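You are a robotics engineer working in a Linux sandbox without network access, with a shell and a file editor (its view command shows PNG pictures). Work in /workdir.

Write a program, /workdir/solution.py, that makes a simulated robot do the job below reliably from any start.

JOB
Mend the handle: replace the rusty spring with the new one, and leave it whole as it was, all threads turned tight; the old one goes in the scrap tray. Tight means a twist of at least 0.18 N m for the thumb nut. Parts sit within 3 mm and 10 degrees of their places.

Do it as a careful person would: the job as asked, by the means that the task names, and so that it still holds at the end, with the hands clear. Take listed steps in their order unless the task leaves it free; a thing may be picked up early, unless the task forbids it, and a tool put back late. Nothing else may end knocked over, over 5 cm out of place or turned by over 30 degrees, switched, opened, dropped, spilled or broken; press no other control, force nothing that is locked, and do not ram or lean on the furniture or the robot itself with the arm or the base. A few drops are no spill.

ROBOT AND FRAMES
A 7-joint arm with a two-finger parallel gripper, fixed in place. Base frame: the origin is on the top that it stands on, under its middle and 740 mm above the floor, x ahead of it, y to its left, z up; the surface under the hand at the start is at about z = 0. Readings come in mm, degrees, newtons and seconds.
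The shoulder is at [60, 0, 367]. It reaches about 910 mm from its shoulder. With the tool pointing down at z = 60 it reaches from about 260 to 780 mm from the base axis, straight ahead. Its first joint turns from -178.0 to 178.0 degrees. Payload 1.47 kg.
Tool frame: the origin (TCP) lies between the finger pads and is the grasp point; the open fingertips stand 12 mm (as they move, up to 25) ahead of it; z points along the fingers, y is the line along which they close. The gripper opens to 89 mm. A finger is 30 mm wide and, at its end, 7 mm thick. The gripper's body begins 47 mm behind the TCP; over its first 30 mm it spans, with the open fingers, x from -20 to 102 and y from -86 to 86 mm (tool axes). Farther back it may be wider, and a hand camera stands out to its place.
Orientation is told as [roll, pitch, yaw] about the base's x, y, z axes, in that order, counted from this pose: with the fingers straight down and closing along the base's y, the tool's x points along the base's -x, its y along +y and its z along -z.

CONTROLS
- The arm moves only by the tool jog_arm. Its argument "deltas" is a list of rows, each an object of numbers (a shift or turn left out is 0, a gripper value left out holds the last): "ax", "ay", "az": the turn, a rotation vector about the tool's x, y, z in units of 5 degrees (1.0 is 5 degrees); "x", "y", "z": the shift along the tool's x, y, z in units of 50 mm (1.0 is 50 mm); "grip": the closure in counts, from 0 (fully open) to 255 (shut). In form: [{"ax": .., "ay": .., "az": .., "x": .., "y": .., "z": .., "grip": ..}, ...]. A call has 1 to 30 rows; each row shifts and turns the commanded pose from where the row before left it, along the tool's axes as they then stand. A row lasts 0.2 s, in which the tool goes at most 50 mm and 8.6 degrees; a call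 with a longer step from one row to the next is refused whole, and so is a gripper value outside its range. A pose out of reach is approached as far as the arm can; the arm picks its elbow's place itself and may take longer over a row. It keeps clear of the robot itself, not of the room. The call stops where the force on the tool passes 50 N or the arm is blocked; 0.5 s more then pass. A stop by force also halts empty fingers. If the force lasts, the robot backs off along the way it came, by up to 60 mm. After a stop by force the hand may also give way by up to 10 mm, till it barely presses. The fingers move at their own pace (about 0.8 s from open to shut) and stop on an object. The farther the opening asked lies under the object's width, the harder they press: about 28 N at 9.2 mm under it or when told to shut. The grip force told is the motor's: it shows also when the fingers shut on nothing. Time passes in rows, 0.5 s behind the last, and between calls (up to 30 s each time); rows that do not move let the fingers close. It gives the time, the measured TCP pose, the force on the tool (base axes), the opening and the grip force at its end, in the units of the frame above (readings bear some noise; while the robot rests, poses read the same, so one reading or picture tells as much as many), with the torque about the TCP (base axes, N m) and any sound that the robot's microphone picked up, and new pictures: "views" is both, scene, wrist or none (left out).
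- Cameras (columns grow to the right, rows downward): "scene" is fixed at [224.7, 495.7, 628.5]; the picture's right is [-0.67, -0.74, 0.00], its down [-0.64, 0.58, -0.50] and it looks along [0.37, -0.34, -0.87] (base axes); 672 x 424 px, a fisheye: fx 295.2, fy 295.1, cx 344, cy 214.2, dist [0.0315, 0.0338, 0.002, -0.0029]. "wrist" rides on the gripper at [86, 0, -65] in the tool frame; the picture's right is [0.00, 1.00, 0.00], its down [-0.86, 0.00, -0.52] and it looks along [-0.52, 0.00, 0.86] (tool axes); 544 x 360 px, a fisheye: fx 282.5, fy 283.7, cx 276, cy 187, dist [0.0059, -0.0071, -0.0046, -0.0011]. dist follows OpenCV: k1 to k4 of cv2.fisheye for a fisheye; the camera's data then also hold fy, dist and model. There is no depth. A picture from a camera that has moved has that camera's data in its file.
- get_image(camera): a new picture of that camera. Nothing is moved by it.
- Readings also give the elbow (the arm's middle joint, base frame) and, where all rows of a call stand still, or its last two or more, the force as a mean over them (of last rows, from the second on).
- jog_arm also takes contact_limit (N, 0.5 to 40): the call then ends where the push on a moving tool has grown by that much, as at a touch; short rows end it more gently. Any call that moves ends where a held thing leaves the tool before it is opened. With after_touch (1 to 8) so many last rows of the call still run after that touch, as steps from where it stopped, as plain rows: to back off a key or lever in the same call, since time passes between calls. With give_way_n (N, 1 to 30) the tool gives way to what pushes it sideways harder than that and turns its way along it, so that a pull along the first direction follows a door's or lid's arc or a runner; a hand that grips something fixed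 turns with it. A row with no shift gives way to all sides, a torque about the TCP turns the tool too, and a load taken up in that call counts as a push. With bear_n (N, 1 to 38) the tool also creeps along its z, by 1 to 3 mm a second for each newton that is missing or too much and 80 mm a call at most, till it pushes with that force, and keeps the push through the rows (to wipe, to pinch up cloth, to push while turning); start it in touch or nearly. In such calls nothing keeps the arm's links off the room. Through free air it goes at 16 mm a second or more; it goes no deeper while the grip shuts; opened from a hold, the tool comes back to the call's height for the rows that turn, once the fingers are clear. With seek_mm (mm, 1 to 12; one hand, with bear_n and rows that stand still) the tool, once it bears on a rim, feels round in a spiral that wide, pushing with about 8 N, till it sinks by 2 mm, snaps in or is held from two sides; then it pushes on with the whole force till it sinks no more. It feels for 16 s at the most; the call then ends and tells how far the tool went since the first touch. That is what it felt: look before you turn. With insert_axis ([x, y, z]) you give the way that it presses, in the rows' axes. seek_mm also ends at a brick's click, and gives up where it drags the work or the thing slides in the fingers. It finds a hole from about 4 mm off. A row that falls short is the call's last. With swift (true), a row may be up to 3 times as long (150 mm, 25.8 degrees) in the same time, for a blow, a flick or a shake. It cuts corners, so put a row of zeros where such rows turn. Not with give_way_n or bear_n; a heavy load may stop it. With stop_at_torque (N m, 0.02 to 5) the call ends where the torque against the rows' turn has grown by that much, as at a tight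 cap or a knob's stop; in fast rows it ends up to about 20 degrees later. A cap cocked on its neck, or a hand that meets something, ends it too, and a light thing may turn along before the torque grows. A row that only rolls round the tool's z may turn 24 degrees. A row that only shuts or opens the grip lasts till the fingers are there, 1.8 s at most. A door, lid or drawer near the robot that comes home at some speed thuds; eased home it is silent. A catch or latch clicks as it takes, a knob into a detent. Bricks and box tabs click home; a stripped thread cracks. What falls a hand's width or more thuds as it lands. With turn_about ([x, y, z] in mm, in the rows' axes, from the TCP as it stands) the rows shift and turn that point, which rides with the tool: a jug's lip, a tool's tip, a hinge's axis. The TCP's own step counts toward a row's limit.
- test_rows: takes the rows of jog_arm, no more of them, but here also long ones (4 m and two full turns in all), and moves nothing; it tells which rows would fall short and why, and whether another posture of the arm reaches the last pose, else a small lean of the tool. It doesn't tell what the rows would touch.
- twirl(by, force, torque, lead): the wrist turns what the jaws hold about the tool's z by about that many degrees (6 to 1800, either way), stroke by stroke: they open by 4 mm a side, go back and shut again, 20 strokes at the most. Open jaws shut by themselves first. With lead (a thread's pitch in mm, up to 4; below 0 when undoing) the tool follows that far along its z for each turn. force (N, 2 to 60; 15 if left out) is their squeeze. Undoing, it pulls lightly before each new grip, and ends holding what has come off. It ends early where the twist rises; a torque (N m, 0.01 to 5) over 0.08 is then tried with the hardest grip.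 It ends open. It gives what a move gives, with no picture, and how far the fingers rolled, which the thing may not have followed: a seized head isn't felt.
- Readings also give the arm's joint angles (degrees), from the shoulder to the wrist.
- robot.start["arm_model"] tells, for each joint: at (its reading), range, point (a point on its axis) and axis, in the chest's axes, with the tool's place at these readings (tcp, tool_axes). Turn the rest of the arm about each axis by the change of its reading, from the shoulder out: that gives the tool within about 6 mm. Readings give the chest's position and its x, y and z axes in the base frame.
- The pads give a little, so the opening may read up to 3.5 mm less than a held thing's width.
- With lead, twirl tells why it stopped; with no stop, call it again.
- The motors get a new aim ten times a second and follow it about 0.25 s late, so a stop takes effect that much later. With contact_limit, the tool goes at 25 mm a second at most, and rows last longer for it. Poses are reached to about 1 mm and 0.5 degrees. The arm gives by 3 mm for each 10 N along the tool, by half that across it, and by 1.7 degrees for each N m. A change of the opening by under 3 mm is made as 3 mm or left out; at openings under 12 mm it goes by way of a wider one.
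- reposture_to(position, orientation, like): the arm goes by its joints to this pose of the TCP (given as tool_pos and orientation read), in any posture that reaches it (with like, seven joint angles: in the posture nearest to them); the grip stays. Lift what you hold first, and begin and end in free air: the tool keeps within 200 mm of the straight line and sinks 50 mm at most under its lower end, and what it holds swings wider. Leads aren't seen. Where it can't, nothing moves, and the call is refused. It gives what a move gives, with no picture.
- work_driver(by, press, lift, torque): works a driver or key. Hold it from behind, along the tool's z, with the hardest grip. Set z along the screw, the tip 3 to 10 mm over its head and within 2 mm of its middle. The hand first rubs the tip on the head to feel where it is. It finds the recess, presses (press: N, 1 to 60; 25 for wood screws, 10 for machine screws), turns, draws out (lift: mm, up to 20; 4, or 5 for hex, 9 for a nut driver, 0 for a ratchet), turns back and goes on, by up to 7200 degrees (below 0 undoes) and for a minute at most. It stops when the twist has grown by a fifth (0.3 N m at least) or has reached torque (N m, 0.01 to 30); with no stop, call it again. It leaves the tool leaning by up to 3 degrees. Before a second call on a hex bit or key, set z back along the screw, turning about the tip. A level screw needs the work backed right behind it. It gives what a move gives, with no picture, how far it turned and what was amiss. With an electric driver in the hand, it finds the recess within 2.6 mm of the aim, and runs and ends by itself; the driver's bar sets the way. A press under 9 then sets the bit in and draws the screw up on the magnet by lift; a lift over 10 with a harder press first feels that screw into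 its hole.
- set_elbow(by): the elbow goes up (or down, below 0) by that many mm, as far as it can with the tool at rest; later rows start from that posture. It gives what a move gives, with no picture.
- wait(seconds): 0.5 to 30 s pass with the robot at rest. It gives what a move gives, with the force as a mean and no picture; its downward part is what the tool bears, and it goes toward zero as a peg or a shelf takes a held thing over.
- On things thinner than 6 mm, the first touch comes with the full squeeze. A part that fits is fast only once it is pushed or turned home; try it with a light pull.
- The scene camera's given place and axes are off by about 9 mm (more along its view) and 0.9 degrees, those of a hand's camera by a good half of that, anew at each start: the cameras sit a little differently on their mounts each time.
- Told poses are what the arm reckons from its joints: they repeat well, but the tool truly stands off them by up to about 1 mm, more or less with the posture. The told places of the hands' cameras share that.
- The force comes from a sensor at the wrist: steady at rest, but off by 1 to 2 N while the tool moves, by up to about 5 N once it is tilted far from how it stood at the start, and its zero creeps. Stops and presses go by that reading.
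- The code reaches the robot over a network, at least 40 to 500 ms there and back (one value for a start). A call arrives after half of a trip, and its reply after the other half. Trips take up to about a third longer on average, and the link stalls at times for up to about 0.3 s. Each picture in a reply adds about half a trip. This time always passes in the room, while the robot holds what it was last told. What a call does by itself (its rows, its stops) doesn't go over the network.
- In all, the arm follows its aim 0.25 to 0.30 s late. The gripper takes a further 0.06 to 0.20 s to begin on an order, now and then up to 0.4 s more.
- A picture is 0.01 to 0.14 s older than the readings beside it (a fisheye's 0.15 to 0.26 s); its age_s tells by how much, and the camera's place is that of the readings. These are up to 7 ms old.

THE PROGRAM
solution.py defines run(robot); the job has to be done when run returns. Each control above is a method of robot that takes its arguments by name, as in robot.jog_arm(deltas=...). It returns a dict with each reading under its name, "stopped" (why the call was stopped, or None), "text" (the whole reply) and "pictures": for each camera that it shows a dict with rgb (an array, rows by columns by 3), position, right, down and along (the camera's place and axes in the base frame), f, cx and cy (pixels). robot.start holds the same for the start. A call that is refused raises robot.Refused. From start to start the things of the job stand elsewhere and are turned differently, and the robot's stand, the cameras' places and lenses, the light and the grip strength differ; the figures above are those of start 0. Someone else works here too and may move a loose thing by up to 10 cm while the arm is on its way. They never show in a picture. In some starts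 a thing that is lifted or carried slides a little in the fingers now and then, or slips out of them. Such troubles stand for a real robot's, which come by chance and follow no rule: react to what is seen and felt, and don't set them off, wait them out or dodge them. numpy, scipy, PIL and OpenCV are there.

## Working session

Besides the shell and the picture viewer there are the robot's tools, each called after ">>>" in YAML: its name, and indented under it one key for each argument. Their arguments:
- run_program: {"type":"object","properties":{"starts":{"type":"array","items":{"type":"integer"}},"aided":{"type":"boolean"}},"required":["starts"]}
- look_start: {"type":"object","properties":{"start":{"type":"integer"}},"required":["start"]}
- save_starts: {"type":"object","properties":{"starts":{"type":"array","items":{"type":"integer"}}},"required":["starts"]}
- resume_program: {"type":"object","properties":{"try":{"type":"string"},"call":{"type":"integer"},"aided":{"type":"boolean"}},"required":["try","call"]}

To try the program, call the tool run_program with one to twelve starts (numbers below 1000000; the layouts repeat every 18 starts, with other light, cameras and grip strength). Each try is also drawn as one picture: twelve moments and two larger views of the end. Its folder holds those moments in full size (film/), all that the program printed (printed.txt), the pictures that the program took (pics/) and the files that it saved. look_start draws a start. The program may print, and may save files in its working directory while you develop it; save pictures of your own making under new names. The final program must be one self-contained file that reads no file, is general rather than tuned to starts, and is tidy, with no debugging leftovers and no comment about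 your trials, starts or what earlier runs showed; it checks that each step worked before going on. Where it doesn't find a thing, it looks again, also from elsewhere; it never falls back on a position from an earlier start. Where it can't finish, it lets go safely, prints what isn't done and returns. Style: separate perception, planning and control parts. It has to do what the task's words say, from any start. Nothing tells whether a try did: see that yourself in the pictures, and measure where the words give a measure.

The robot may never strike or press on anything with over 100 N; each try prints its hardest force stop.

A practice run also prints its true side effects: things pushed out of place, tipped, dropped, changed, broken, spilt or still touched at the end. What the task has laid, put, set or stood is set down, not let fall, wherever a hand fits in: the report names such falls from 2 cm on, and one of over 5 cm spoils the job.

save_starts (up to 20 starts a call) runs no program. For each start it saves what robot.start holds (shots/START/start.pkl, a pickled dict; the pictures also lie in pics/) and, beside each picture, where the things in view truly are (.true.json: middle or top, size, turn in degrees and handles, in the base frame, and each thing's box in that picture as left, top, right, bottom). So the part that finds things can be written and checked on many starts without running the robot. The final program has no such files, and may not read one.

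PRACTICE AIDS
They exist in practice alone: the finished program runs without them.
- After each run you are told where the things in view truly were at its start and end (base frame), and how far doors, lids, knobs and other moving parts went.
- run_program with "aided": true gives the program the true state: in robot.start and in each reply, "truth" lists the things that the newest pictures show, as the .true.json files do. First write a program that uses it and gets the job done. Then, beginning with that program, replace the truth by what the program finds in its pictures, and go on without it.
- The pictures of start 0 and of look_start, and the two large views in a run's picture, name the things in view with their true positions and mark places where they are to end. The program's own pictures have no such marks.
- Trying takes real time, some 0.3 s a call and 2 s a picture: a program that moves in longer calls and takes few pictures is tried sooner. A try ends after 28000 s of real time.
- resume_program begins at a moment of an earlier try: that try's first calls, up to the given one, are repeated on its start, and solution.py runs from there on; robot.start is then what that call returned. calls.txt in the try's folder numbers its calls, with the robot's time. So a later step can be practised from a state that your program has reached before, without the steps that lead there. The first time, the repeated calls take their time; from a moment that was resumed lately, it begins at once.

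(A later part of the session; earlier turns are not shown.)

```bash
cd /workdir; wc -l src/*.py; ls dev runs | head -100; cat src/a_model.py
```

```text
  189 src/a_model.py
  354 src/b_perception.py
  278 src/c_planning.py
  116 src/d_control.py
  432 src/e_job.py
 1369 total
dev:
aid.py
base.py
build.py
calib.py
cam.py
collect.py
dv.py
ev.py
log007.pkl
meas.py
mont.py
rec.py
sol.py
t1.py
t2.py
t3.py
t4.py
t5.py
t6.py

runs:
002_start1
003_start2
004_start2
005_start2
006_start2
007_start2
008_start2
009_start2
010_start2
011_start0
011_start13
011_start15
011_start17
011_start3
011_start5
011_start6
013_start20
013_start23
"""Mend the handle: put the new spring in place of the rusty one and build the handle up again.

Sections: geometry, perception (wrist camera only), planning, control, and the job itself.
Lengths are in mm, angles in degrees. The hand frame is the tool frame turned so that its z points
up when the fingers point down. The handle frame stands on the table under the spindle, with x
along the bridge plate and y toward the tab of the latch tongue.
"""
import itertools
from collections import namedtuple

import cv2
import numpy as np
from scipy import ndimage
from scipy.optimize import least_squares
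from scipy.spatial.transform import Rotation

# ======================================================================================== geometry

UP = np.array([0.0, 0.0, 1.0])
TOOL_FROM_HAND = np.diag([-1.0, 1.0, -1.0])
SHOULDER = np.array([60.0, 0.0, 367.0])


def wrap(angle):
    return (angle + 180.0) % 360.0 - 180.0


def unit(v):
    return v / (np.linalg.norm(v, axis=-1, keepdims=True) + 1e-9)


def compass(angle):
    """Level unit vector(s) at this angle from the x axis."""
    a = np.radians(angle)
    return np.stack([np.cos(a), np.sin(a), np.zeros_like(a)], -1)


def bearing(v):
    return np.degrees(np.arctan2(v[..., 1], v[..., 0]))


def apart(a, b):
    """Distance as seen from above."""
    return np.linalg.norm((np.asarray(a) - np.asarray(b))[..., :2], axis=-1)


def turned(yaw, pitch=0.0, roll=0.0):
    return Rotation.from_euler('xyz', [roll, pitch, yaw], degrees=True).as_matrix()


class Frame:
    """A rigid pose. Calling it takes points from this frame into its parent."""

    def __init__(self, pos=(0.0, 0.0, 0.0), rot=None):
        self.pos = np.array(pos, float)
        self.rot = np.eye(3) if rot is None else np.array(rot, float)

    def __call__(self, points):
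        return np.asarray(points, float) @ self.rot.T + self.pos

    def __matmul__(self, other):
        return Frame(self(other.pos), self.rot @ other.rot)

    def local(self, points):
        return (np.asarray(points, float) - self.pos) @ self.rot

    def inverse(self):
        return Frame(-self.pos @ self.rot, self.rot.T)

    def shifted(self, by):
        return Frame(self.pos + by, self.rot)

    def at_height(self, z):
        return Frame([self.pos[0], self.pos[1], z], self.rot)

    def levelled(self):
        return Frame(self.pos, turned(self.yaw))

    @property
    def angles(self):
        """Yaw, pitch and roll."""
        return Rotation.from_matrix(self.rot).as_euler('xyz', degrees=True)[::-1]

    @property
    def yaw(self):
        return float(bearing(self.rot[:, 0]))

    @property
    def tilt(self):
        return float(np.degrees(np.arccos(np.clip(self.rot[2, 2], -1, 1))))


def hand_frame(reply):
    roll, pitch, yaw = reply['orientation']
    return Frame(reply['tool_pos'], turned(yaw, pitch, roll))


def finger_length(gap):
    """How far the fingertips stand below the TCP at this opening."""
    return float(np.interp(gap, [0, 19, 30, 37, 44, 54, 70, 89], [24.2, 25.3, 25, 24.5, 23.8, 22.2, 18.6, 12.3]))


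def disc(radius, x=0.0, y=0.0):
    return lambda p: np.hypot(p[..., 0] - x, p[..., 1] - y) - radius


def slab(length, width, corner, y=0.0):
    def distance(p):
        q = np.abs(p[..., :2] - [0.0, y]) - [length / 2 - corner, width / 2 - corner]
        return np.linalg.norm(np.maximum(q, 0), axis=-1) + np.minimum(q.max(-1), 0) - corner
    return distance


class Part:
    """A prism whose frame lies in the middle of its height.

    solids and holes are signed distances that make up its outline. It is gripped across `width`,
    along its own y, about the point `grip_y` on that axis. `turns` are the yaws that leave it
    looking the same (None for a round part). `wall` is how much of its side shows in its own colour.
    """

    def __init__(self, name, colour, height, width, solids, holes=(), turns=None, grip_y=0.0, wall=None):
        self.name, self.colour, self.height, self.width = name, colour, height, width
        self.solids, self.holes, self.turns, self.grip_y = solids, holes, turns, grip_y
        self.round, self.wall = turns is None, wall or height
        self.rim, self.normals = self._trace()
        self.outer = np.abs(self.hull(self.rim)) < 0.1
        self.radius = float(np.linalg.norm(self.rim, axis=1).max())

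    def hull(self, p):
        return np.min([s(p) for s in self.solids], 0)

    def distance(self, p):
        return np.max([self.hull(p)] + [-h(p) for h in self.holes], 0)

    def _trace(self):
        """About 90 points on the outline, with their outward normals."""
        axis = np.arange(-70, 70, 0.2)
        grid = np.stack([*np.meshgrid(axis, axis), np.zeros((len(axis),) * 2)], -1)
        inside = (self.distance(grid) < 0).astype(np.uint8)
        cells = np.vstack(cv2.findContours(inside, cv2.RETR_LIST, cv2.CHAIN_APPROX_NONE)[-2])[:, 0]
        p = grid[cells[:, 1], cells[:, 0]][::len(cells) // 90]
        n = unit(np.stack([self.distance(p + d) - self.distance(p - d) for d in 0.05 * np.eye(3)], -1))
        return p - n * self.distance(p)[:, None], n


NUT = Part('thumb nut', 'brass', 15, 26, [disc(13)], [disc(3.1)], wall=8.5)
BRIDGE = Part('bridge plate', 'grey', 4, 26, [slab(102, 26, 5)],
              [disc(6.3), disc(3.5, 36), disc(3.5, -36)], turns=(0, 180), wall=0.5)
TONGUE = Part('latch tongue', 'brass', 4, 56, [disc(18), slab(16, 38, 3, 19)], [slab(9, 9, 0.3)],
              turns=(0,), grip_y=10, wall=3)
NEW_SPRING = Part('new spring', 'grey', 16, 24, [disc(11.7)], [disc(8.4)], wall=13)
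OLD_SPRING = Part('rusty spring', 'red', 16, 24, [disc(11.7)], [disc(8.4)], wall=13)
TRAY = Part('scrap tray', 'red', 24, 90, [slab(110, 90, 8)], turns=(0, 180))
TRAY_FLOOR = 4.0

# Where the parts sit, in the handle frame.
SPRING_SEAT = Frame([0, 0, 77])
TONGUE_SEAT = Frame([0, 0, 87])
BRIDGE_SEAT = Frame([0, 0, 92])
NUT_SEATS = (Frame([36, 0, 101.5]), Frame([-36, 0, 101.5]))
THREAD_PITCH, THREAD_LENGTH = 1.0, 6.2

Box = namedtuple('Box', 'frame half')


def box(frame, x0, x1, y0, y1, z0, z1):
    low, high = np.array([x0, y0, z0], float), np.array([x1, y1, z1], float)
    return Box(frame @ Frame((low + high) / 2), (high - low) / 2)


def fixture_boxes(handle):
    """The fixed body of the handle, the jig that holds it and the peg board beside it."""
    return [box(handle, *limits) for limits in (
        (-104, 104, -41, 41, 0, 8), (-101, -85, -38, -22, 8, 15), (85, 101, 22, 38, 8, 15),
        (-90, -52, -22, 22, 8, 55), (52, 90, -22, 22, 8, 55), (-75, 75, -22, 22, 55, 61),
        (-88, -64, -12, 12, 55, 73), (64, 88, -12, 12, 55, 73), (-8, 8, -100, 8, 22, 45),
        (-15, 15, -15, 15, 61, 69), (-5, 5, -5, 5, 69, 99), (-41.5, -30.5, -5.5, 5.5, 61, 106),
        (30.5, 41.5, -5.5, 5.5, 61, 106), (150, 210, -70, -10, 0, 8), (172, 188, -48, -32, 8, 22))]


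def part_box(part, pose):
    low, high = part.rim.min(0), part.rim.max(0)
    if pose.tilt > 15:
        r = np.hypot(part.radius, part.height / 2)
        return box(Frame(pose.pos), -r, r, -r, r, -r, r)
    return box(pose.levelled(), low[0], high[0], low[1], high[1], -part.height / 2, part.height / 2)
```

```bash
cd /workdir; cat src/b_perception.py
```

```text
# ====================================================================================== perception

WOOD_TINT = (0.16, 0.22)


def read_pixels(image, pixels):
    """Bilinear samples of an image at pixel positions of any shape; zero outside."""
    flat = np.asarray(pixels, np.float32).reshape(-1, 2)
    padded = np.zeros((-(-len(flat) // 1024), 1024, 2), np.float32)
    padded.reshape(-1, 2)[:len(flat)] = flat
    out = cv2.remap(image, padded, None, cv2.INTER_LINEAR)
    return out.reshape(-1, *image.shape[2:])[:len(flat)].reshape(pixels.shape[:-1] + image.shape[2:])


def level_grid(frame, xs, ys, z):
    x, y = np.meshgrid(xs, ys)
    return frame(np.stack([x, y, np.full(x.shape, float(z))], -1))


class View:
    """A wrist picture: its fisheye model, and what each pixel shows, judged against the table's wood."""

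    def __init__(self, reply, mount):
        picture = reply['pictures']['wrist']
        u, _, vt = np.linalg.svd(np.array([picture['right'], picture['down'], picture['along']], float).T)
        self.told = Frame(picture['position'], u @ vt)
        self.focal = np.array([picture['f'], picture['fy']])
        self.middle = np.array([picture['cx'], picture['cy']])
        self.dist = np.array(picture['dist'])
        self.hand = hand_frame(reply)
        self.mount(mount)
        self.valid = self._clear_of_fingers(picture['rgb'].shape[:2], reply['finger_gap'])
        self._classify(picture['rgb'])

    def mount(self, error):
        """Apply the camera's mounting error: a shift and a rotation vector in its own axes."""
        self.camera = self.told @ Frame(error[:3], Rotation.from_rotvec(np.radians(error[3:])).as_matrix())

    def _bend(self, t):
        k, t2 = self.dist.astype(t.dtype), t * t
        return t * (1 + t2 * (k[0] + t2 * (k[1] + t2 * (k[2] + t2 * k[3]))))

    def project(self, points):
        q = self.camera.local(points).astype(np.float32)
        r = np.hypot(q[..., 0], q[..., 1]) + 1e-6
        scale = self._bend(np.minimum(np.arctan2(r, q[..., 2]), 1.5)) / r
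        return self.middle + self.focal * (q[..., :2] * scale[..., None])

    def on_table(self, pixels):
        q = (pixels - self.middle) / self.focal
        bent = np.linalg.norm(q, axis=-1, keepdims=True) + 1e-9
        t = bent.copy()
        for _ in range(5):
            t += bent - self._bend(t)
        rays = np.concatenate([q * np.sin(t) / bent, np.cos(t)], -1) @ self.camera.rot.T
        return self.camera.pos - rays * self.camera.pos[2] / rays[..., 2:]

    def _clear_of_fingers(self, shape, gap):
        mask = np.zeros(shape, np.uint8)
        cv2.circle(mask, (shape[1] // 2, shape[0] // 2), 290, 1, -1)
        mask[:2] = mask[-2:] = mask[:, :2] = mask[:, -2:] = 0
        tip = -finger_length(gap) - 2
        for side in (-1, 1):
            for section in (((0, tip), (13, tip), (0, 15), (18, 15)), ((0, 8), (30, 8), (0, 45), (60, 45))):
                corners = [(x, side * (gap / 2 + y), z) for x in (-15, 15) for y, z in section]
                outline = cv2.convexHull(np.round(self.project(self.hand(corners))).astype(np.int32))
                cv2.fillConvexPoly(mask, outline, 0)
        return mask.astype(np.float32)

    def _classify(self, rgb):
        log = np.log(cv2.GaussianBlur(rgb.astype(np.float32), (0, 0), 0.7) + 6)
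        colour = np.dstack([log[..., 0] - log[..., 1], log[..., 1] - log[..., 2], log.mean(2)])
        samples = colour[::3, ::3][self.valid[::3, ::3] > 0]
        wood = np.array([*WOOD_TINT, np.median(samples[:, 2])], np.float32)
        for _ in range(6):
            alike = samples[np.linalg.norm(samples[:, :2] - wood[:2], axis=1) < 0.1]
            if len(alike) > 200:
                wood = np.median(alike, 0)
        warm, yellow, light = np.moveaxis(colour - wood, -1, 0)
        self.light = np.ascontiguousarray(light)
        self.colour = np.dstack([warm, yellow, 0.4 * light])
        golden = np.exp(light) * (2 - np.exp(warm + WOOD_TINT[0]) - np.exp(-yellow - WOOD_TINT[1]))
        self.kinds = {name: np.clip(value, 0, 1) for name, value in dict(
            brass=np.maximum((yellow - np.abs(warm) - 0.1) / 0.2, (golden - 0.17) / 0.12),
            grey=(-warm - yellow - 0.07) / 0.17,
            red=(warm - np.maximum(yellow, 0) - 0.1) / 0.15).items()}
        self.kinds['wood'] = np.clip(1 - sum(self.kinds.values()), 0, 1) * np.clip((light + 1.1) / 0.3, 0, 1)
        self.kinds['paper'] = self.kinds['grey'] * np.clip((light + 0.1) / 0.2, 0, 1)

    def sees(self, points, blockers=()):
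        """1 where a point lies in the picture and behind none of the boxes, else 0."""
        seen = read_pixels(self.valid, self.project(points)) > 0.99
        for b in blockers:
            start = b.frame.local(self.camera.pos)
            along = 1 / (b.frame.local(points) - start + 1e-6)
            t0, t1 = (-b.half - start) * along, (b.half - start) * along
            seen &= np.minimum(t0, t1).max(-1) > np.minimum(np.maximum(t0, t1).min(-1), 0.995)
        return seen.astype(np.float32)

    def kind(self, name, points):
        return read_pixels(self.kinds[name], self.project(points))


def match_table_grain(views, centre, reach):
    """Rows of (view, other view, pixel, other pixel) where two views show the same spot of the table."""
    axis, half = np.arange(-330.0, 330.0), 18
    grid = level_grid(Frame([centre[0], centre[1], 0]), axis, axis, 0)
    grains, usable = [], []
    for view in views:
        pixels = view.project(grid)
        light = read_pixels(view.light, pixels)
        grains.append(cv2.GaussianBlur(light, (0, 0), 1.2) - cv2.GaussianBlur(light, (0, 0), 6))
        wood = cv2.GaussianBlur(read_pixels(view.kinds['wood'] * view.valid, pixels), (0, 0), 4) > 0.55
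        wood &= apart(grid, view.camera.pos) < 1.25 * view.camera.pos[2]
        usable.append(cv2.erode(wood.astype(np.uint8), np.ones((2 * half + 7,) * 2), borderValue=0))
    matches = []
    for i, grain in enumerate(grains):
        spots = cv2.goodFeaturesToTrack(grain, 70, 0.01, half, mask=usable[i], blockSize=13)
        for x, y in [] if spots is None else spots.reshape(-1, 2).astype(int):
            wide = half + reach
            if min(x, y) < wide or max(x, y) >= len(axis) - wide:
                continue
            patch = grain[y - half:y + half + 1, x - half:x + half + 1]
            for j, other in enumerate(grains):
                if j != i and usable[j][y, x]:
                    shift = patch_shift(patch, other[y - wide:y + wide + 1, x - wide:x + wide + 1])
                    if shift is not None:
                        matches.append([i, j, *views[i].project(grid[y, x]),
                                        *views[j].project(grid[y, x] + [*shift, 0])])
    return np.array(matches).reshape(-1, 6)


def patch_shift(patch, window):
    """Sub-pixel offset of a patch from the middle of a window, or None without a clear match."""
    fit = cv2.matchTemplate(window, patch, cv2.TM_CCOEFF_NORMED)
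    _, best, _, (x, y) = cv2.minMaxLoc(fit)
    if best < 0.6 or min(x, y) == 0 or max(x, y) == len(fit) - 1:
        return None
    n = fit[y - 1:y + 2, x - 1:x + 2]
    slope = np.array([n[1, 2] - n[1, 0], n[2, 1] - n[0, 1]]) / 2
    mixed = (n[2, 2] + n[0, 0] - n[0, 2] - n[2, 0]) / 4
    curve = np.array([[n[1, 2] + n[1, 0] - 2 * best, mixed], [mixed, n[2, 1] + n[0, 1] - 2 * best]])
    if np.linalg.eigvalsh(curve)[1] > -0.01:
        return None
    return np.array([x, y]) - len(fit) // 2 - np.linalg.solve(curve, slope)


def calibrate_mount(views, centre):
    """The mounting error that makes the views agree on the table's grain, and how many spots agree."""
    error, expected = np.zeros(6), np.array([8.0, 8.0, 8.0, 1.0, 1.0, 1.0])

    def misfit(trial, matches):
        ends = np.zeros((2, len(matches), 3))
        for i, view in enumerate(views):
            view.mount(trial)
            for k in (0, 1):
                rows = matches[:, k] == i
                ends[k, rows] = view.on_table(matches[rows, 2 + 2 * k:4 + 2 * k])
        return np.r_[(ends[0] - ends[1])[:, :2].ravel(), trial / expected]

    for view in views:
        view.mount(error)
    for reach, scales in ((26, (4, 1)), (5, (0.7,)), (3, (0.7,))):
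        matches = match_table_grain(views, centre, reach)
        for scale in scales:
            error = least_squares(misfit, error, args=(matches,), loss='cauchy', f_scale=scale, x_scale=expected).x
        left = misfit(error, matches)[:-6].reshape(-1, 2)
    return error, int(np.sum(np.linalg.norm(left, axis=1) < 1.5))


def peaks(score, spacing, count, floor):
    """Indices of the highest local maxima of a map."""
    cells = np.argwhere((score == ndimage.maximum_filter(score, spacing)) & (score > floor))
    return [tuple(c) for c in sorted(cells, key=lambda c: -score[tuple(c)])[:count]]


def shape_response(part, share, seen, cell, yaw=0.0):
    """For each cell of a top view: share of the part's colour inside its outline less that around it."""
    n = int((part.radius + 8) / cell)
    axis = np.arange(-n, n + 1) * cell
    distance = part.hull(level_grid(Frame(rot=turned(-yaw)), axis, axis, 0))
    means = []
    for zone in (distance < -0.5, (distance > 2) & (distance < 7)):
        kernel = zone.astype(np.float32) / zone.sum()
        total, weight = (cv2.filter2D(m, -1, kernel, borderType=cv2.BORDER_CONSTANT) for m in (share * seen, seen))
        means.append(total / np.maximum(weight, 0.6))
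    return means[0] - means[1]


def spot_handle(view):
    """A rough handle frame from the two nuts, the tab and the jig around them, or None."""
    cell, top = 2.0, NUT_SEATS[0].pos[2] + NUT.height / 2
    axis = np.arange(-450, 450, cell)
    grid = level_grid(Frame([*view.hand.pos[:2], 0]), axis, axis, top - 4)
    response = shape_response(NUT, view.kind('brass', grid), view.sees(grid), cell)
    nuts = [(grid[c], response[c]) for c in peaks(response, 11, 25, 0.35)]
    clues = (('brass', [(x, y, 89) for x in (-3, 0, 3) for y in (27, 31, 34)]),
             ('grey', [(x, y, 58) for x in (-80, -70, 70, 80) for y in (-10, 0, 10)]),
             ('wood', [(x, y, 0) for x in range(-140, 141, 40) for y in (-120, -80)]))
    best, found = 0.0, None
    for (a, score_a), (b, score_b) in itertools.permutations(nuts, 2):
        if abs(apart(a, b) - apart(NUT_SEATS[0].pos, NUT_SEATS[1].pos)) > 8:
            continue
        handle = Frame((a + b) / 2, turned(bearing(a - b))).at_height(0)
        shares = []
        for name, points in clues:
            seen = view.sees(handle(points))
            shares.append((view.kind(name, handle(points)) * seen).sum() / max(seen.sum(), 3))
        score = min(score_a, score_b) * np.prod(shares)
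        if min(shares) > 0.4 and score > best:
            best, found = score, handle
    return found


def outline_evidence(part, view, positions, rotations, band, blockers):
    """How well a picture bears out the part's outline in each of many poses.

    The picture is compared `band` mm to either side of the edges that the camera would see: those
    of the near face, of the far face, and the flanks of a round part. Returns the summed evidence,
    the number of edge points in sight, and the number there would be with nothing in the way.
    """
    count, k = len(positions), len(part.rim)
    eye = np.einsum('nji,nj->ni', rotations, view.camera.pos - positions)[:, None]
    face = np.sign(eye[..., 2:]) * UP
    facing = np.sum(part.normals * (eye - part.rim), -1) > 0
    deep, along = part.height > 6, np.cross(UP, part.normals)
    groups = [(part.rim + face * part.height / 2, along, part.normals + 0.2 * face, ~facing | deep, ~facing & (part.outer | (not deep))),
              (part.rim + face * (part.height / 2 - part.wall), along, part.normals - 0.2 * face, facing & (part.outer | (not deep)), facing)]
    if part.round:
        flank = unit(np.cross(UP, eye)) * np.tile([1, -1], 6)[:, None]
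        levels = np.repeat(np.linspace(-0.4, 0.4, 6), 2)[:, None] * part.height * UP
        shown = np.broadcast_to(np.abs(unit(eye)[..., 2]) < 0.85, (count, 12))
        groups.append((flank * part.radius + levels, UP, flank, shown, shown))
    points, along, outward, used, against_ground = (
        np.concatenate([np.broadcast_to(g[i], g[0].shape[:3 if i < 3 else 2]) for g in groups], 1) for i in range(5))
    across = unit(np.cross(along, points - eye))
    across *= band * np.sign(np.sum(across * outward, -1, keepdims=True))
    to_base = rotations.transpose(0, 2, 1)
    inside, outside = (view.project(p @ to_base + positions[:, None]) for p in (points - across, points + across))
    step = read_pixels(view.colour, inside) - read_pixels(view.colour, outside)
    contrast = np.linalg.norm(step, axis=-1)
    own = read_pixels(view.kinds[part.colour], inside)
    evidence = contrast / (contrast + 0.15) * (0.4 + 0.6 * own)
    evidence += 0.3 * against_ground * (own - read_pixels(view.kinds[part.colour], outside))
    if part.round:
        bore = np.flatnonzero(~part.outer)
        evidence[:, bore] = 1.3 * own[:, bore] * step[:, bore, 2] / (np.abs(step[:, bore, 2]) + 0.15)
    weight = used * view.sees(points[0] @ to_base[0] + positions[0], blockers)
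    return (evidence * weight).sum(1), weight.sum(1), used.sum(1)


Sighting = namedtuple('Sighting', 'pose score')


def fit_pose(part, views, guess, spread, blockers=(), rounds=10):
    """Refine a pose by the cross-entropy method.

    spread is the doubt about the guess: along x, y, z and about x, y, z; zero holds a value fixed.
    """
    random, spread = np.random.default_rng(0), np.array(spread, float)

    def judge(steps, band):
        moves = steps * spread
        rotations = Rotation.from_rotvec(np.radians(moves[:, 3:])).as_matrix() @ guess.rot
        positions = guess.pos + moves[:, :3]
        evidence, seen, possible = np.sum(
            [outline_evidence(part, v, positions, rotations, band, blockers) for v in views], 0)
        return evidence / np.maximum(seen, 0.4 * possible), positions, rotations

    mean, scatter = np.zeros(6), np.eye(6)
    finest = min(np.linalg.norm(v.camera.pos - guess.pos) / v.focal[0] for v in views) * 1.3
    for _ in range(rounds):
        steps = np.vstack([mean, random.multivariate_normal(mean, scatter, 110)])
        band = np.clip(0.6 * np.max(np.sqrt(np.diag(scatter)[:3]) * spread[:3]), finest, 1.5 if part.colour == 'grey' and part.round else 3)
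        score = judge(steps, band)[0] - 0.004 * np.sum(steps ** 2 * (spread > 0), 1)
        best = steps[np.argsort(-score)[:14]]
        scatter = 0.3 * scatter + 0.7 * np.cov(best.T)
        mean = best.mean(0)
    score, positions, rotations = judge(mean[None], max(finest, 0.9))
    return Sighting(Frame(positions[0], rotations[0]), float(score[0]))


def top_view(views, grid, share, blockers=()):
    """share(view) at each point of a grid, averaged over the views that see it, and where any does."""
    total, weight = np.zeros((2,) + grid.shape[:-1], np.float32)
    for view in views:
        seen = view.sees(grid, blockers)
        total += seen * share(view)
        weight += seen
    return total / np.maximum(weight, 1), np.minimum(weight, 1)


def part_guesses(part, views, supports, blockers, allowed):
    """Rough poses at which the views show something like the part lying on one of the supports."""
    cell, guesses = (3.0 if part is TRAY else 1.5), []
    coiled = part in (NEW_SPRING, OLD_SPRING)
    yaws = [0] if part.round else np.arange(0, 360 / len(part.turns), 15)

    def share(view):
        colour = view.kind(part.colour, grid)
        if not coiled:
            return colour
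        wire = cv2.morphologyEx(read_pixels(view.light, view.project(grid)), cv2.MORPH_TOPHAT, np.ones((5, 5)))
        return colour * np.clip(wire / 0.4, 0, 1)

    for support in supports:
        xs, ys = (np.arange(-h - part.radius - 10, h + part.radius + 10, cell) for h in support.half[:2])
        grid = level_grid(support.frame, xs, ys, support.half[2] + part.height - 1)
        shares, seen = top_view(views, grid, share, blockers)
        responses = np.array([shape_response(part, shares, seen, cell, yaw) for yaw in yaws])
        best = responses.max(0) * allowed(grid)
        for c in peaks(best, 11, 6, 0.08 if coiled else 0.25):
            yaw = support.frame.yaw + yaws[responses[:, c[0], c[1]].argmax()]
            guesses.append((best[c], Frame(grid[c] - UP * (part.height / 2 - 1), turned(yaw))))
    return [pose for _, pose in sorted(guesses, key=lambda g: -g[0])[:6]]


def fit_any_pose(part, views, guess, blockers):
    """The best fit near a guess, be the part level, leaning or, if it is round, on its side."""
    if not part.round:
        return fit_pose(part, views, guess, (4, 4, 3, 6, 6, 7), blockers, 16)
    starts = [(guess.levelled(), (3, 3, 3, 10, 10, 0))]
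    starts += [(Frame(guess.pos, turned(yaw, 25)), (3, 3, 3, 10, 10, 0)) for yaw in range(0, 360, 90)]
    starts += [(Frame(guess.pos + 4 * UP, turned(yaw, 90)), (3, 3, 3, 6, 6, 15)) for yaw in range(0, 360, 45)]
    rough = max((fit_pose(part, views, pose, spread, blockers, 5) for pose, spread in starts), key=lambda s: s.score)
    return fit_pose(part, views, rough.pose, (1.5, 1.5, 1.5, 6, 6, 6), blockers)


def measure_handle(views, rough):
    """The handle frame from its two nuts, or None where the views don't bear them out."""
    nuts = [fit_pose(NUT, views, rough @ seat, (5, 5, 1.5, 0, 0, 0), rounds=14) for seat in NUT_SEATS]
    a, b = (nut.pose.pos for nut in nuts)
    if min(nut.score for nut in nuts) < 0.5 or abs(apart(a, b) - apart(*(s.pos for s in NUT_SEATS))) > 3:
        return None
    return Frame((a + b) / 2, turned(bearing(a - b))).at_height(0)


TableMap = namedtuple('TableMap', 'axis room leaflet_foot')


def map_table(views, handle):
    """In the handle frame: each spot's distance to anything but bare table, and for each x the y
    at which a standing leaflet begins."""
    cell = 4.0
    axis = np.arange(-400, 401, cell)
    grid, jig = level_grid(handle, axis, axis, 0), fixture_boxes(handle)
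    wood, seen = top_view(views, grid, lambda v: v.kind('wood', grid), jig)
    paper, _ = top_view(views, grid, lambda v: v.kind('paper', grid), jig)
    room = ndimage.distance_transform_edt((cv2.medianBlur(wood, 3) > 0.6) & (seen > 0)) * cell
    sheet = ndimage.binary_opening((wood < 0.3) & (cv2.blur(paper, (5, 5)) > 0.3) & (axis[:, None] > 50), np.ones((9, 9)))
    foot = np.where(sheet.any(0), axis[sheet.argmax(0)] - cell, 2000.0)
    return TableMap(axis, room, ndimage.minimum_filter1d(foot, 19))
```

```bash
cd /workdir; cat src/c_planning.py
```

```text
# ======================================================================================== planning

TRAVEL_HEIGHTS = (150, 190, 240, 320)
HOVER = 45.0
LEAFLET_SLOPE, LEAFLET_HEIGHT = 1.9, 270.0
ROBOT_COLUMN = box(Frame(), -40, 160, -100, 100, 0, 450)
ROBOT_PLINTH = box(Frame(), -180, 180, -175, 175, 0, 55)


class Item:
    """One loose thing: its part, its seat if it has one, and its last known pose (None if lost or held)."""

    def __init__(self, part, seat=None, pose=None):
        self.part, self.seat, self.pose = part, seat, pose

    def at(self, place, distance=4.0):
        return self.pose is not None and np.linalg.norm(self.pose.pos - place.pos) < distance and self.pose.tilt < 12


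class Site:
    """What is known to stand on the table."""

    def __init__(self, handle, table):
        self.handle, self.table = handle, table
        self.fixture = fixture_boxes(handle)
        beside_robot = [(x, y, 0) for x in range(-120, 151, 30) for y in (-150, 150)]
        self.robot = [ROBOT_COLUMN] + [ROBOT_PLINTH] * bool(np.mean(self.room(beside_robot) > 20) < 0.15)
        self.nuts = [Item(NUT, handle @ seat, handle @ seat) for seat in NUT_SEATS]
        self.bridge = Item(BRIDGE, handle @ BRIDGE_SEAT, handle @ BRIDGE_SEAT)
        self.tongue = Item(TONGUE, handle @ TONGUE_SEAT, handle @ TONGUE_SEAT)
        self.old_spring = Item(OLD_SPRING, handle @ SPRING_SEAT, handle @ SPRING_SEAT)
        self.new_spring = Item(NEW_SPRING, handle @ SPRING_SEAT)
        self.tray = Item(TRAY)
        self.items = [*self.nuts, self.bridge, self.tongue, self.old_spring, self.new_spring, self.tray]

    def others(self, *without):
        return [item for item in self.items if item.pose is not None and item not in without]

    def boxes(self, *without):
        boxes = [*self.fixture, *self.robot]
        for item in self.others(*without):
            if item is self.tray:
                base, (x, y) = item.pose.at_height(0), TRAY.rim.max(0)[:2]
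                boxes += [box(base, -x, x, -y, y, 0, TRAY_FLOOR)]
                boxes += [box(base, -x, x, at - 2, at + 2, 0, TRAY.height) for at in (2 - y, y - 2)]
                boxes += [box(base, at - 2, at + 2, -y, y, 0, TRAY.height) for at in (2 - x, x - 2)]
            else:
                boxes.append(part_box(item.part, item.pose))
        return boxes

    def blockers(self):
        """The bulky boxes that can hide something."""
        return [b for b in self.fixture if b.frame.pos[2] > 20 and b.half.max() > 15]

    def supports(self):
        """The level faces on which a loose part can lie."""
        return [box(self.handle, -330, 330, -330, 230, -1, 0), box(self.handle, -104, 104, -41, 41, 0, 8),
                box(self.handle, -88, 88, -22, 22, 55, 61), box(self.handle, -51, 51, -18, 38, 85, 94)]

    def room(self, points):
        """Distance to the nearest spot that the survey did not show as bare table."""
        cells = np.clip(np.searchsorted(self.table.axis, self.handle.local(points)[..., :2]), 0, len(self.table.axis) - 1)
        return self.table.room[cells[..., 1], cells[..., 0]]

    def before_leaflet(self, points):
        p = self.handle.local(points)
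        face = np.interp(p[..., 0], self.table.axis, self.table.leaflet_foot) + p[..., 2] / LEAFLET_SLOPE
        return np.maximum(0.88 * (face - p[..., 1]), p[..., 2] - LEAFLET_HEIGHT)

    def clearance(self, hands, shape, *without):
        """Least distance from the hand to anything else, for each of several hand poses.

        Heights are known better than places, so a gap above something counts four times.
        """
        points = np.array([hand(shape[:, :3]) for hand in hands])
        radii, middle = shape[:, 3], points.mean((0, 1))
        least = np.minimum(4 * (points[..., 2] - radii), self.before_leaflet(points) - radii)
        extent = apart(points, middle).max() + radii.max() + 30
        for b in self.boxes(*without):
            if apart(b.frame.pos, middle) < extent + np.hypot(*b.half[:2]):
                p = b.frame.local(points)
                beside = np.linalg.norm(np.maximum(np.abs(p[..., :2]) - b.half[:2], 0), axis=-1)
                least = np.minimum(least, np.maximum(beside - radii, 4 * (p[..., 2] - b.half[2] - radii)))
        return least.min(1)

    def in_tray(self, pose):
        return self.tray.pose is not None and TRAY.hull(self.tray.pose.local(pose.pos)) < -5 and pose.pos[2] < 22

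    def work_yaw(self):
        """Of the two headings along the handle, the one that keeps the camera away from the robot."""
        return min((self.handle.yaw, self.handle.yaw + 180), key=lambda yaw: abs(wrap(yaw - easy_yaw(self.handle.pos))))


def hand_shape(gap, closed=None):
    """Spheres (x, y, z, radius) in the hand frame that cover the hand while it shuts from gap to closed."""
    spheres = []
    for opening, side, x in itertools.product({gap, closed or gap}, (-1, 1), (-15, -5, 5, 15)):
        tip = -finger_length(opening)
        section = ((0, tip), (7, tip), (12, tip + 5), (15, tip + 20), (0, 0), (28, 12), (38, 30), (42, 47), (0, 47))
        spheres += [(x, side * (opening / 2 + y), z, 0) for y, z in section]
    spheres += [(0, y, 68, 21) for y in (-50, -25, 0, 25, 50)] + [(x, 0, 68, 20) for x in (-30, -58, -86)]
    spheres += [(0, y, z, 42) for y in (-26, 26) for z in (115, 165)] + [(35, 0, 132, 34)]
    spheres += [(0, 0, z, 62) for z in (215, 275)]
    return np.array(spheres, float)


def easy_yaw(pos):
    """The heading at which the last joint is in the middle of its range: the camera points outward."""
    return float(bearing(pos - SHOULDER)) + 180


def strain(hand):
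    """Near 0 for an easy arm posture, over 2 for an awkward one, infinite for one to keep out of."""
    upper_arm, forearm, forearm_offset = 297.7, 351.2, 12.8
    flange, down = hand([0, 0, 247]) - SHOULDER, -hand.rot[:, 2]
    outward = compass(bearing(flange))
    wrist = flange - 76 * unit(outward - down * (outward @ down))
    span, twist = np.linalg.norm(wrist), abs(wrap(hand.yaw - easy_yaw(hand.pos)))
    if twist > 160 or not 140 < span < 635:
        return np.inf
    corner = np.arccos((forearm ** 2 + span ** 2 - upper_arm ** 2) / (2 * forearm * span))
    bend = np.degrees(np.arcsin(wrist[2] / span) - corner - np.arctan2(down[2], down @ outward)) - forearm_offset
    return (twist / 130) ** 4 + max(0, 230 - span) / 40 + max(0, span - 560) / 30 + max(0, 15 - bend) / 15


def backed_off(hand, distance=HOVER):
    return hand @ Frame(distance * UP)


def outward_of(pos, radius):
    """The same point, pushed away from the robot if it is nearer than radius."""
    return pos + compass(bearing(pos - SHOULDER)) * max(0.0, radius - apart(pos, SHOULDER))


def search_poses(start):
    """High poses, fanning out from where the arm stands, that between them show all the table in reach."""
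    for turn in (0, 35, -35, 70, -70, 105, -105, 140, -140):
        azimuth = bearing(start.pos - SHOULDER) + turn
        if abs(azimuth) < 125:
            for pitch in (24, 4):
                yield Frame(SHOULDER + 340 * compass(azimuth), turned(azimuth + 180, pitch)).at_height(420)


def survey_poses(handle):
    """Looks at the handle and the table around it from all sides."""
    for turn, shift, height in ((0, 0, 260), (-70, 0, 205), (-135, 0, 205), (-35, 110, 225),
                                (35, -110, 225), (70, 0, 205), (135, 0, 205)):
        pos = outward_of(handle([shift, 0, height]), 300)
        yield Frame(pos, turned(easy_yaw(pos) + turn))


def close_poses(site, pos):
    """Three looks down at a spot, from the side on which the jig hides least of it."""
    local = site.handle.local(pos)
    toward_jig = site.handle([np.clip(local[0], -75, 75), 0, 0]) - pos
    above = outward_of(np.array([pos[0], pos[1], TRAVEL_HEIGHTS[0]]), 250)
    middle = np.clip(wrap(bearing(toward_jig) - easy_yaw(above)), -95, 95) if 8 < np.hypot(*toward_jig[:2]) < 80 else 0
    for turn in (-55, 0, 55):
        hands = [Frame(above, turned(easy_yaw(above) + middle + turn)).at_height(z) for z in TRAVEL_HEIGHTS]
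        yield next((h for h, gap in zip(hands, site.clearance(hands, hand_shape(89))) if gap > 15), hands[-1])


def route(site, start, goal, shape):
    """Waypoints from start to goal: straight if that is clear, else up, across and down."""
    def clear(a, b):
        first, last = a.angles, b.angles
        for hand, angles in ((a, first), (b, last)):
            angles[0] = easy_yaw(hand.pos) + wrap(angles[0] - easy_yaw(hand.pos))
        hands = [Frame(a.pos + t * (b.pos - a.pos), turned(*(first + t * (last - first)))) for t in np.linspace(0, 1, 14)]
        return site.clearance(hands, shape).min() > 12

    if clear(start, goal):
        return [goal]
    for height in TRAVEL_HEIGHTS:
        up, over = (hand.at_height(max(height, hand.pos[2])) for hand in (start, goal))
        if clear(up, over):
            break
    return [up, over, goal]


Grasp = namedtuple('Grasp', 'hand gap')


def grip_depth(part):
    """How far below the part's middle the fingertips reach in the usual grip."""
    return 5.0 if part.round else part.height / 2


def usual_grip(part):
    """The hand in the part's frame, gripping it level and about its middle."""
    return Frame([0, part.grip_y, finger_length(part.width) - grip_depth(part)])


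def seated_hand(site, part, seat, held):
    """The hand pose that has a part, held at `held` in the hand frame, lie in its seat."""
    if part.round:
        rot = turned(site.work_yaw())
        return Frame(seat.pos - rot @ held.pos, rot)
    return min((seat @ Frame(rot=turned(turn)) @ held.inverse() for turn in part.turns), key=strain)


def grasp_options(part, pose):
    """Hand poses that grip a part lying at pose, each with a cost for straying from the usual grip."""
    usual = usual_grip(part)
    if not part.round:
        for turn, x in itertools.product((0, 180), (0, -22, 22) if part is BRIDGE else (0,)):
            yield pose @ usual @ Frame([x, 0, 0], turned(turn)), abs(x) / 10
        return
    for flip, spin, lean in itertools.product((0, 180), range(0, 360, 15), (0, -12, 12, -25, 25, -60, 60)):
        rot = pose.rot @ turned(0, 0, flip) @ turned(spin, lean)
        tilt = Frame(rot=rot).tilt
        if tilt < 36:
            for x, higher in itertools.product((0, -9, 9), (0, 3.5, 6)):
                odd = bool(lean or x or higher > 4)
                yield Frame(pose.pos + rot @ (usual.pos + [x, 0, higher]), rot), odd + tilt / 25 + abs(x) / 20 + higher / 6


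def plan_grasp(site, item):
    """The easiest grasp that keeps clear of everything else, or None."""
    part, best, least = item.part, None, np.inf
    options = [(cost + strain(hand), hand) for hand, cost in grasp_options(part, item.pose)]
    options = sorted((o for o in options if o[0] < 9), key=lambda o: o[0])
    for spare, first in itertools.product((16, 9), range(0, len(options), 60)):
        batch = [(cost + (spare < 16), hand) for cost, hand in options[first:first + 60]]
        if batch[0][0] > least:
            continue
        shape = hand_shape(part.width + spare, part.width)
        sweeps = [backed_off(hand, d) for _, hand in batch for d in (0 if part.round else 3.5, 20, HOVER)]
        for (cost, hand), gap in zip(batch, site.clearance(sweeps, shape, item).reshape(-1, 3).min(1)):
            cost += max(0, 9 - gap) / 2
            if gap > 2 and cost < least:
                best, least = Grasp(hand, part.width + spare), cost
    return best


def way_out(site, item):
    """The least level shift that takes a part out from under anything that overhangs it."""
    part, pos = item.part, item.pose.pos
    over = [b for b in site.boxes(item) if b.frame.pos[2] - b.half[2] > pos[2] + part.height / 2]
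    for distance, angle in itertools.product(range(0, 30, 3), range(0, 360, 45)):
        shift = distance * compass(site.handle.yaw + angle)
        rim = item.pose(part.rim[part.outer]) + shift
        if all((np.abs(b.frame.local(rim))[:, :2] - b.half[:2]).max(1).min() > 4 for b in over):
            return shift
    return np.zeros(3)


def plan_set_down(site, part, held, spots, height, *without):
    """The hand pose that stands a held part at the best of several (spot, cost) pairs, or None."""
    lean = np.degrees(np.arctan2(-held.rot[0, 2], held.rot[2, 2])) if part.round else 0.0
    lean = np.clip((lean + 90) % 180 - 90, -30, 30)
    yaw = site.work_yaw() if part.round else seated_hand(site, part, site.handle, held).yaw
    options = []
    for (spot, cost), turn in itertools.product(spots, (0, 45, -45, 90, -90, 180)):
        rot = turned(yaw + turn, lean)
        hand = Frame([spot[0], spot[1], height + part.height / 2] - rot @ held.pos, rot)
        options.append((cost + strain(hand) + abs(turn) / 90, hand))
    shape = hand_shape(part.width + 20)
    for cost, hand in sorted(options, key=lambda o: o[0]):
        if cost < np.inf and site.clearance([backed_off(hand, d) for d in (10, 25, HOVER)], shape, *without).min() > 12:
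            return hand
    return None


def free_spots(site, part, avoid):
    """Spots of bare table with room for the part and the fingers, the nearer to the handle the better."""
    axis = np.arange(-300, 301, 20.0)
    spots = level_grid(site.handle, axis, axis, 0).reshape(-1, 3)
    free = site.room(spots) > part.radius + 30
    for item in site.others():
        free &= item.part.hull(item.pose.levelled().local(spots)) > part.radius + 32
    for b in [*site.fixture, *site.robot]:
        free &= (np.abs(b.frame.local(spots))[:, :2] - b.half[:2]).max(1) > part.radius + 35
    for spot in avoid:
        free &= apart(spots, spot) > 80
    return [(spot, apart(spot, site.handle.pos) / 100 + (site.handle.local(spot)[1] > 0)) for spot in spots[free]]
```

```bash
cd /workdir; cat src/d_control.py
```

```text
# ========================================================================================= control


class Trouble(Exception):
    """A step went wrong in a way that another try may mend."""


class Dropped(Trouble):
    """The held part has left the fingers."""


class Arm:
    """Moves the hand to poses in the base frame by way of the robot's relative rows."""

    def __init__(self, robot):
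        self.robot = robot
        self._adopt(robot.start)

    @property
    def hand(self):
        return hand_frame(self.reply)

    @property
    def aim(self):
        return Frame(self.aim_pos, turned(*self.aim_angles))

    @property
    def gap(self):
        return self.reply['finger_gap']

    def _adopt(self, reply):
        """After the robot has moved by itself, go on from the pose that it reports."""
        self.reply = reply
        self.aim_pos, self.aim_angles = self.hand.pos, self.hand.angles
        unwound = easy_yaw(self.aim_pos) - reply['joint angles'][6]
        self.aim_angles[0] = unwound + wrap(self.aim_angles[0] - unwound)

    def _call(self, control, **arguments):
        self.reply = control(**arguments)
        if self.reply['stopped']:
            self._adopt(self.reply)
            if 'left the tool' in self.reply['stopped']:
                raise Dropped('the part slipped out of the fingers')
        return self.reply['stopped']

    def _rows(self, pos, angles, step):
        count = max(1, int(np.ceil(max(np.linalg.norm(pos - self.aim_pos) / step, np.abs(angles - self.aim_angles).sum() / 8))))
        tools = [turned(*a) @ TOOL_FROM_HAND for a in np.linspace(self.aim_angles, angles, count + 1)]
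        rows = []
        for before, after in zip(tools, tools[1:]):
            shift = (pos - self.aim_pos) @ before / count / 50
            turn = np.degrees(Rotation.from_matrix(before.T @ after).as_rotvec()) / 5
            rows.append(dict(zip(('x', 'y', 'z', 'ax', 'ay', 'az'), map(float, (*shift, *turn)))))
        return rows

    def move(self, goal, step=35.0, touch=None):
        """Go straight to goal, `step` mm a row. With touch (N), stop at a contact and return True."""
        angles = goal.angles
        about = self.aim_angles[0] if abs(wrap(angles[0] - self.aim_angles[0])) < 6 else easy_yaw(goal.pos)
        angles[0] = about + wrap(angles[0] - about)
        rows, guard = self._rows(goal.pos, angles, step), dict(contact_limit=touch) if touch else {}
        for first in range(0, len(rows), 30):
            stopped = self._call(self.robot.jog_arm, deltas=rows[first:first + 30], **guard)
            if stopped and touch:
                return True
            if stopped:
                raise Trouble(f'the arm was stopped: {stopped}')
        off, askew = self.hand.pos - goal.pos, wrap(self.hand.angles - angles)
        if np.linalg.norm(off) > 6 or np.abs(askew).max() > 4:
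            self._adopt(self.reply)
            raise Trouble('the arm did not reach its pose')
        self.aim_pos, self.aim_angles = goal.pos + 0.6 * off, angles + 0.6 * askew
        return False

    def settle(self, goal):
        """Go to goal and work off what the joints leave of the way."""
        for _ in range(3):
            self.move(goal)
            if apart(self.hand.pos, goal.pos) < 0.45 and np.abs(wrap(self.hand.angles - goal.angles)).max() < 0.4:
                break

    def feel_down(self, goal, early=0.0):
        """Go gently to goal, expecting a touch no more than `early` mm before it. Returns how far short it ended."""
        def short():
            return float((self.hand.pos - goal.pos) @ goal.rot[:, 2])

        if short() > early + 8:
            self.move(backed_off(goal, early + 6), step=5, touch=6)
        for limit in (3, 5):
            if not self.move(goal, step=2, touch=limit) or short() < early + 1:
                break
        return short()

    def rise(self, distance, step=8.0):
        self.move(backed_off(self.aim, distance), step)

    def grip(self, gap):
        counts = int(np.clip(round((88.9 - gap) / 0.349), 0, 255))
        self._call(self.robot.jog_arm, deltas=[dict(grip=counts), {}, {}])

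    def seek(self, width):
        """Bear down and feel round for the hole."""
        self._call(self.robot.jog_arm, deltas=[{}] * 10, bear_n=6, seek_mm=width)
        self._adopt(self.reply)

    def twirl(self, **arguments):
        """Returns how far the fingers rolled and why they stopped."""
        stopped = self._call(self.robot.twirl, **arguments)
        self._adopt(self.reply)
        return abs(self.reply.get('fingers rolled') or 0.0), stopped or ''

    def picture(self):
        self._call(self.robot.jog_arm, deltas=[{}], views='wrist')
        return self.reply
```

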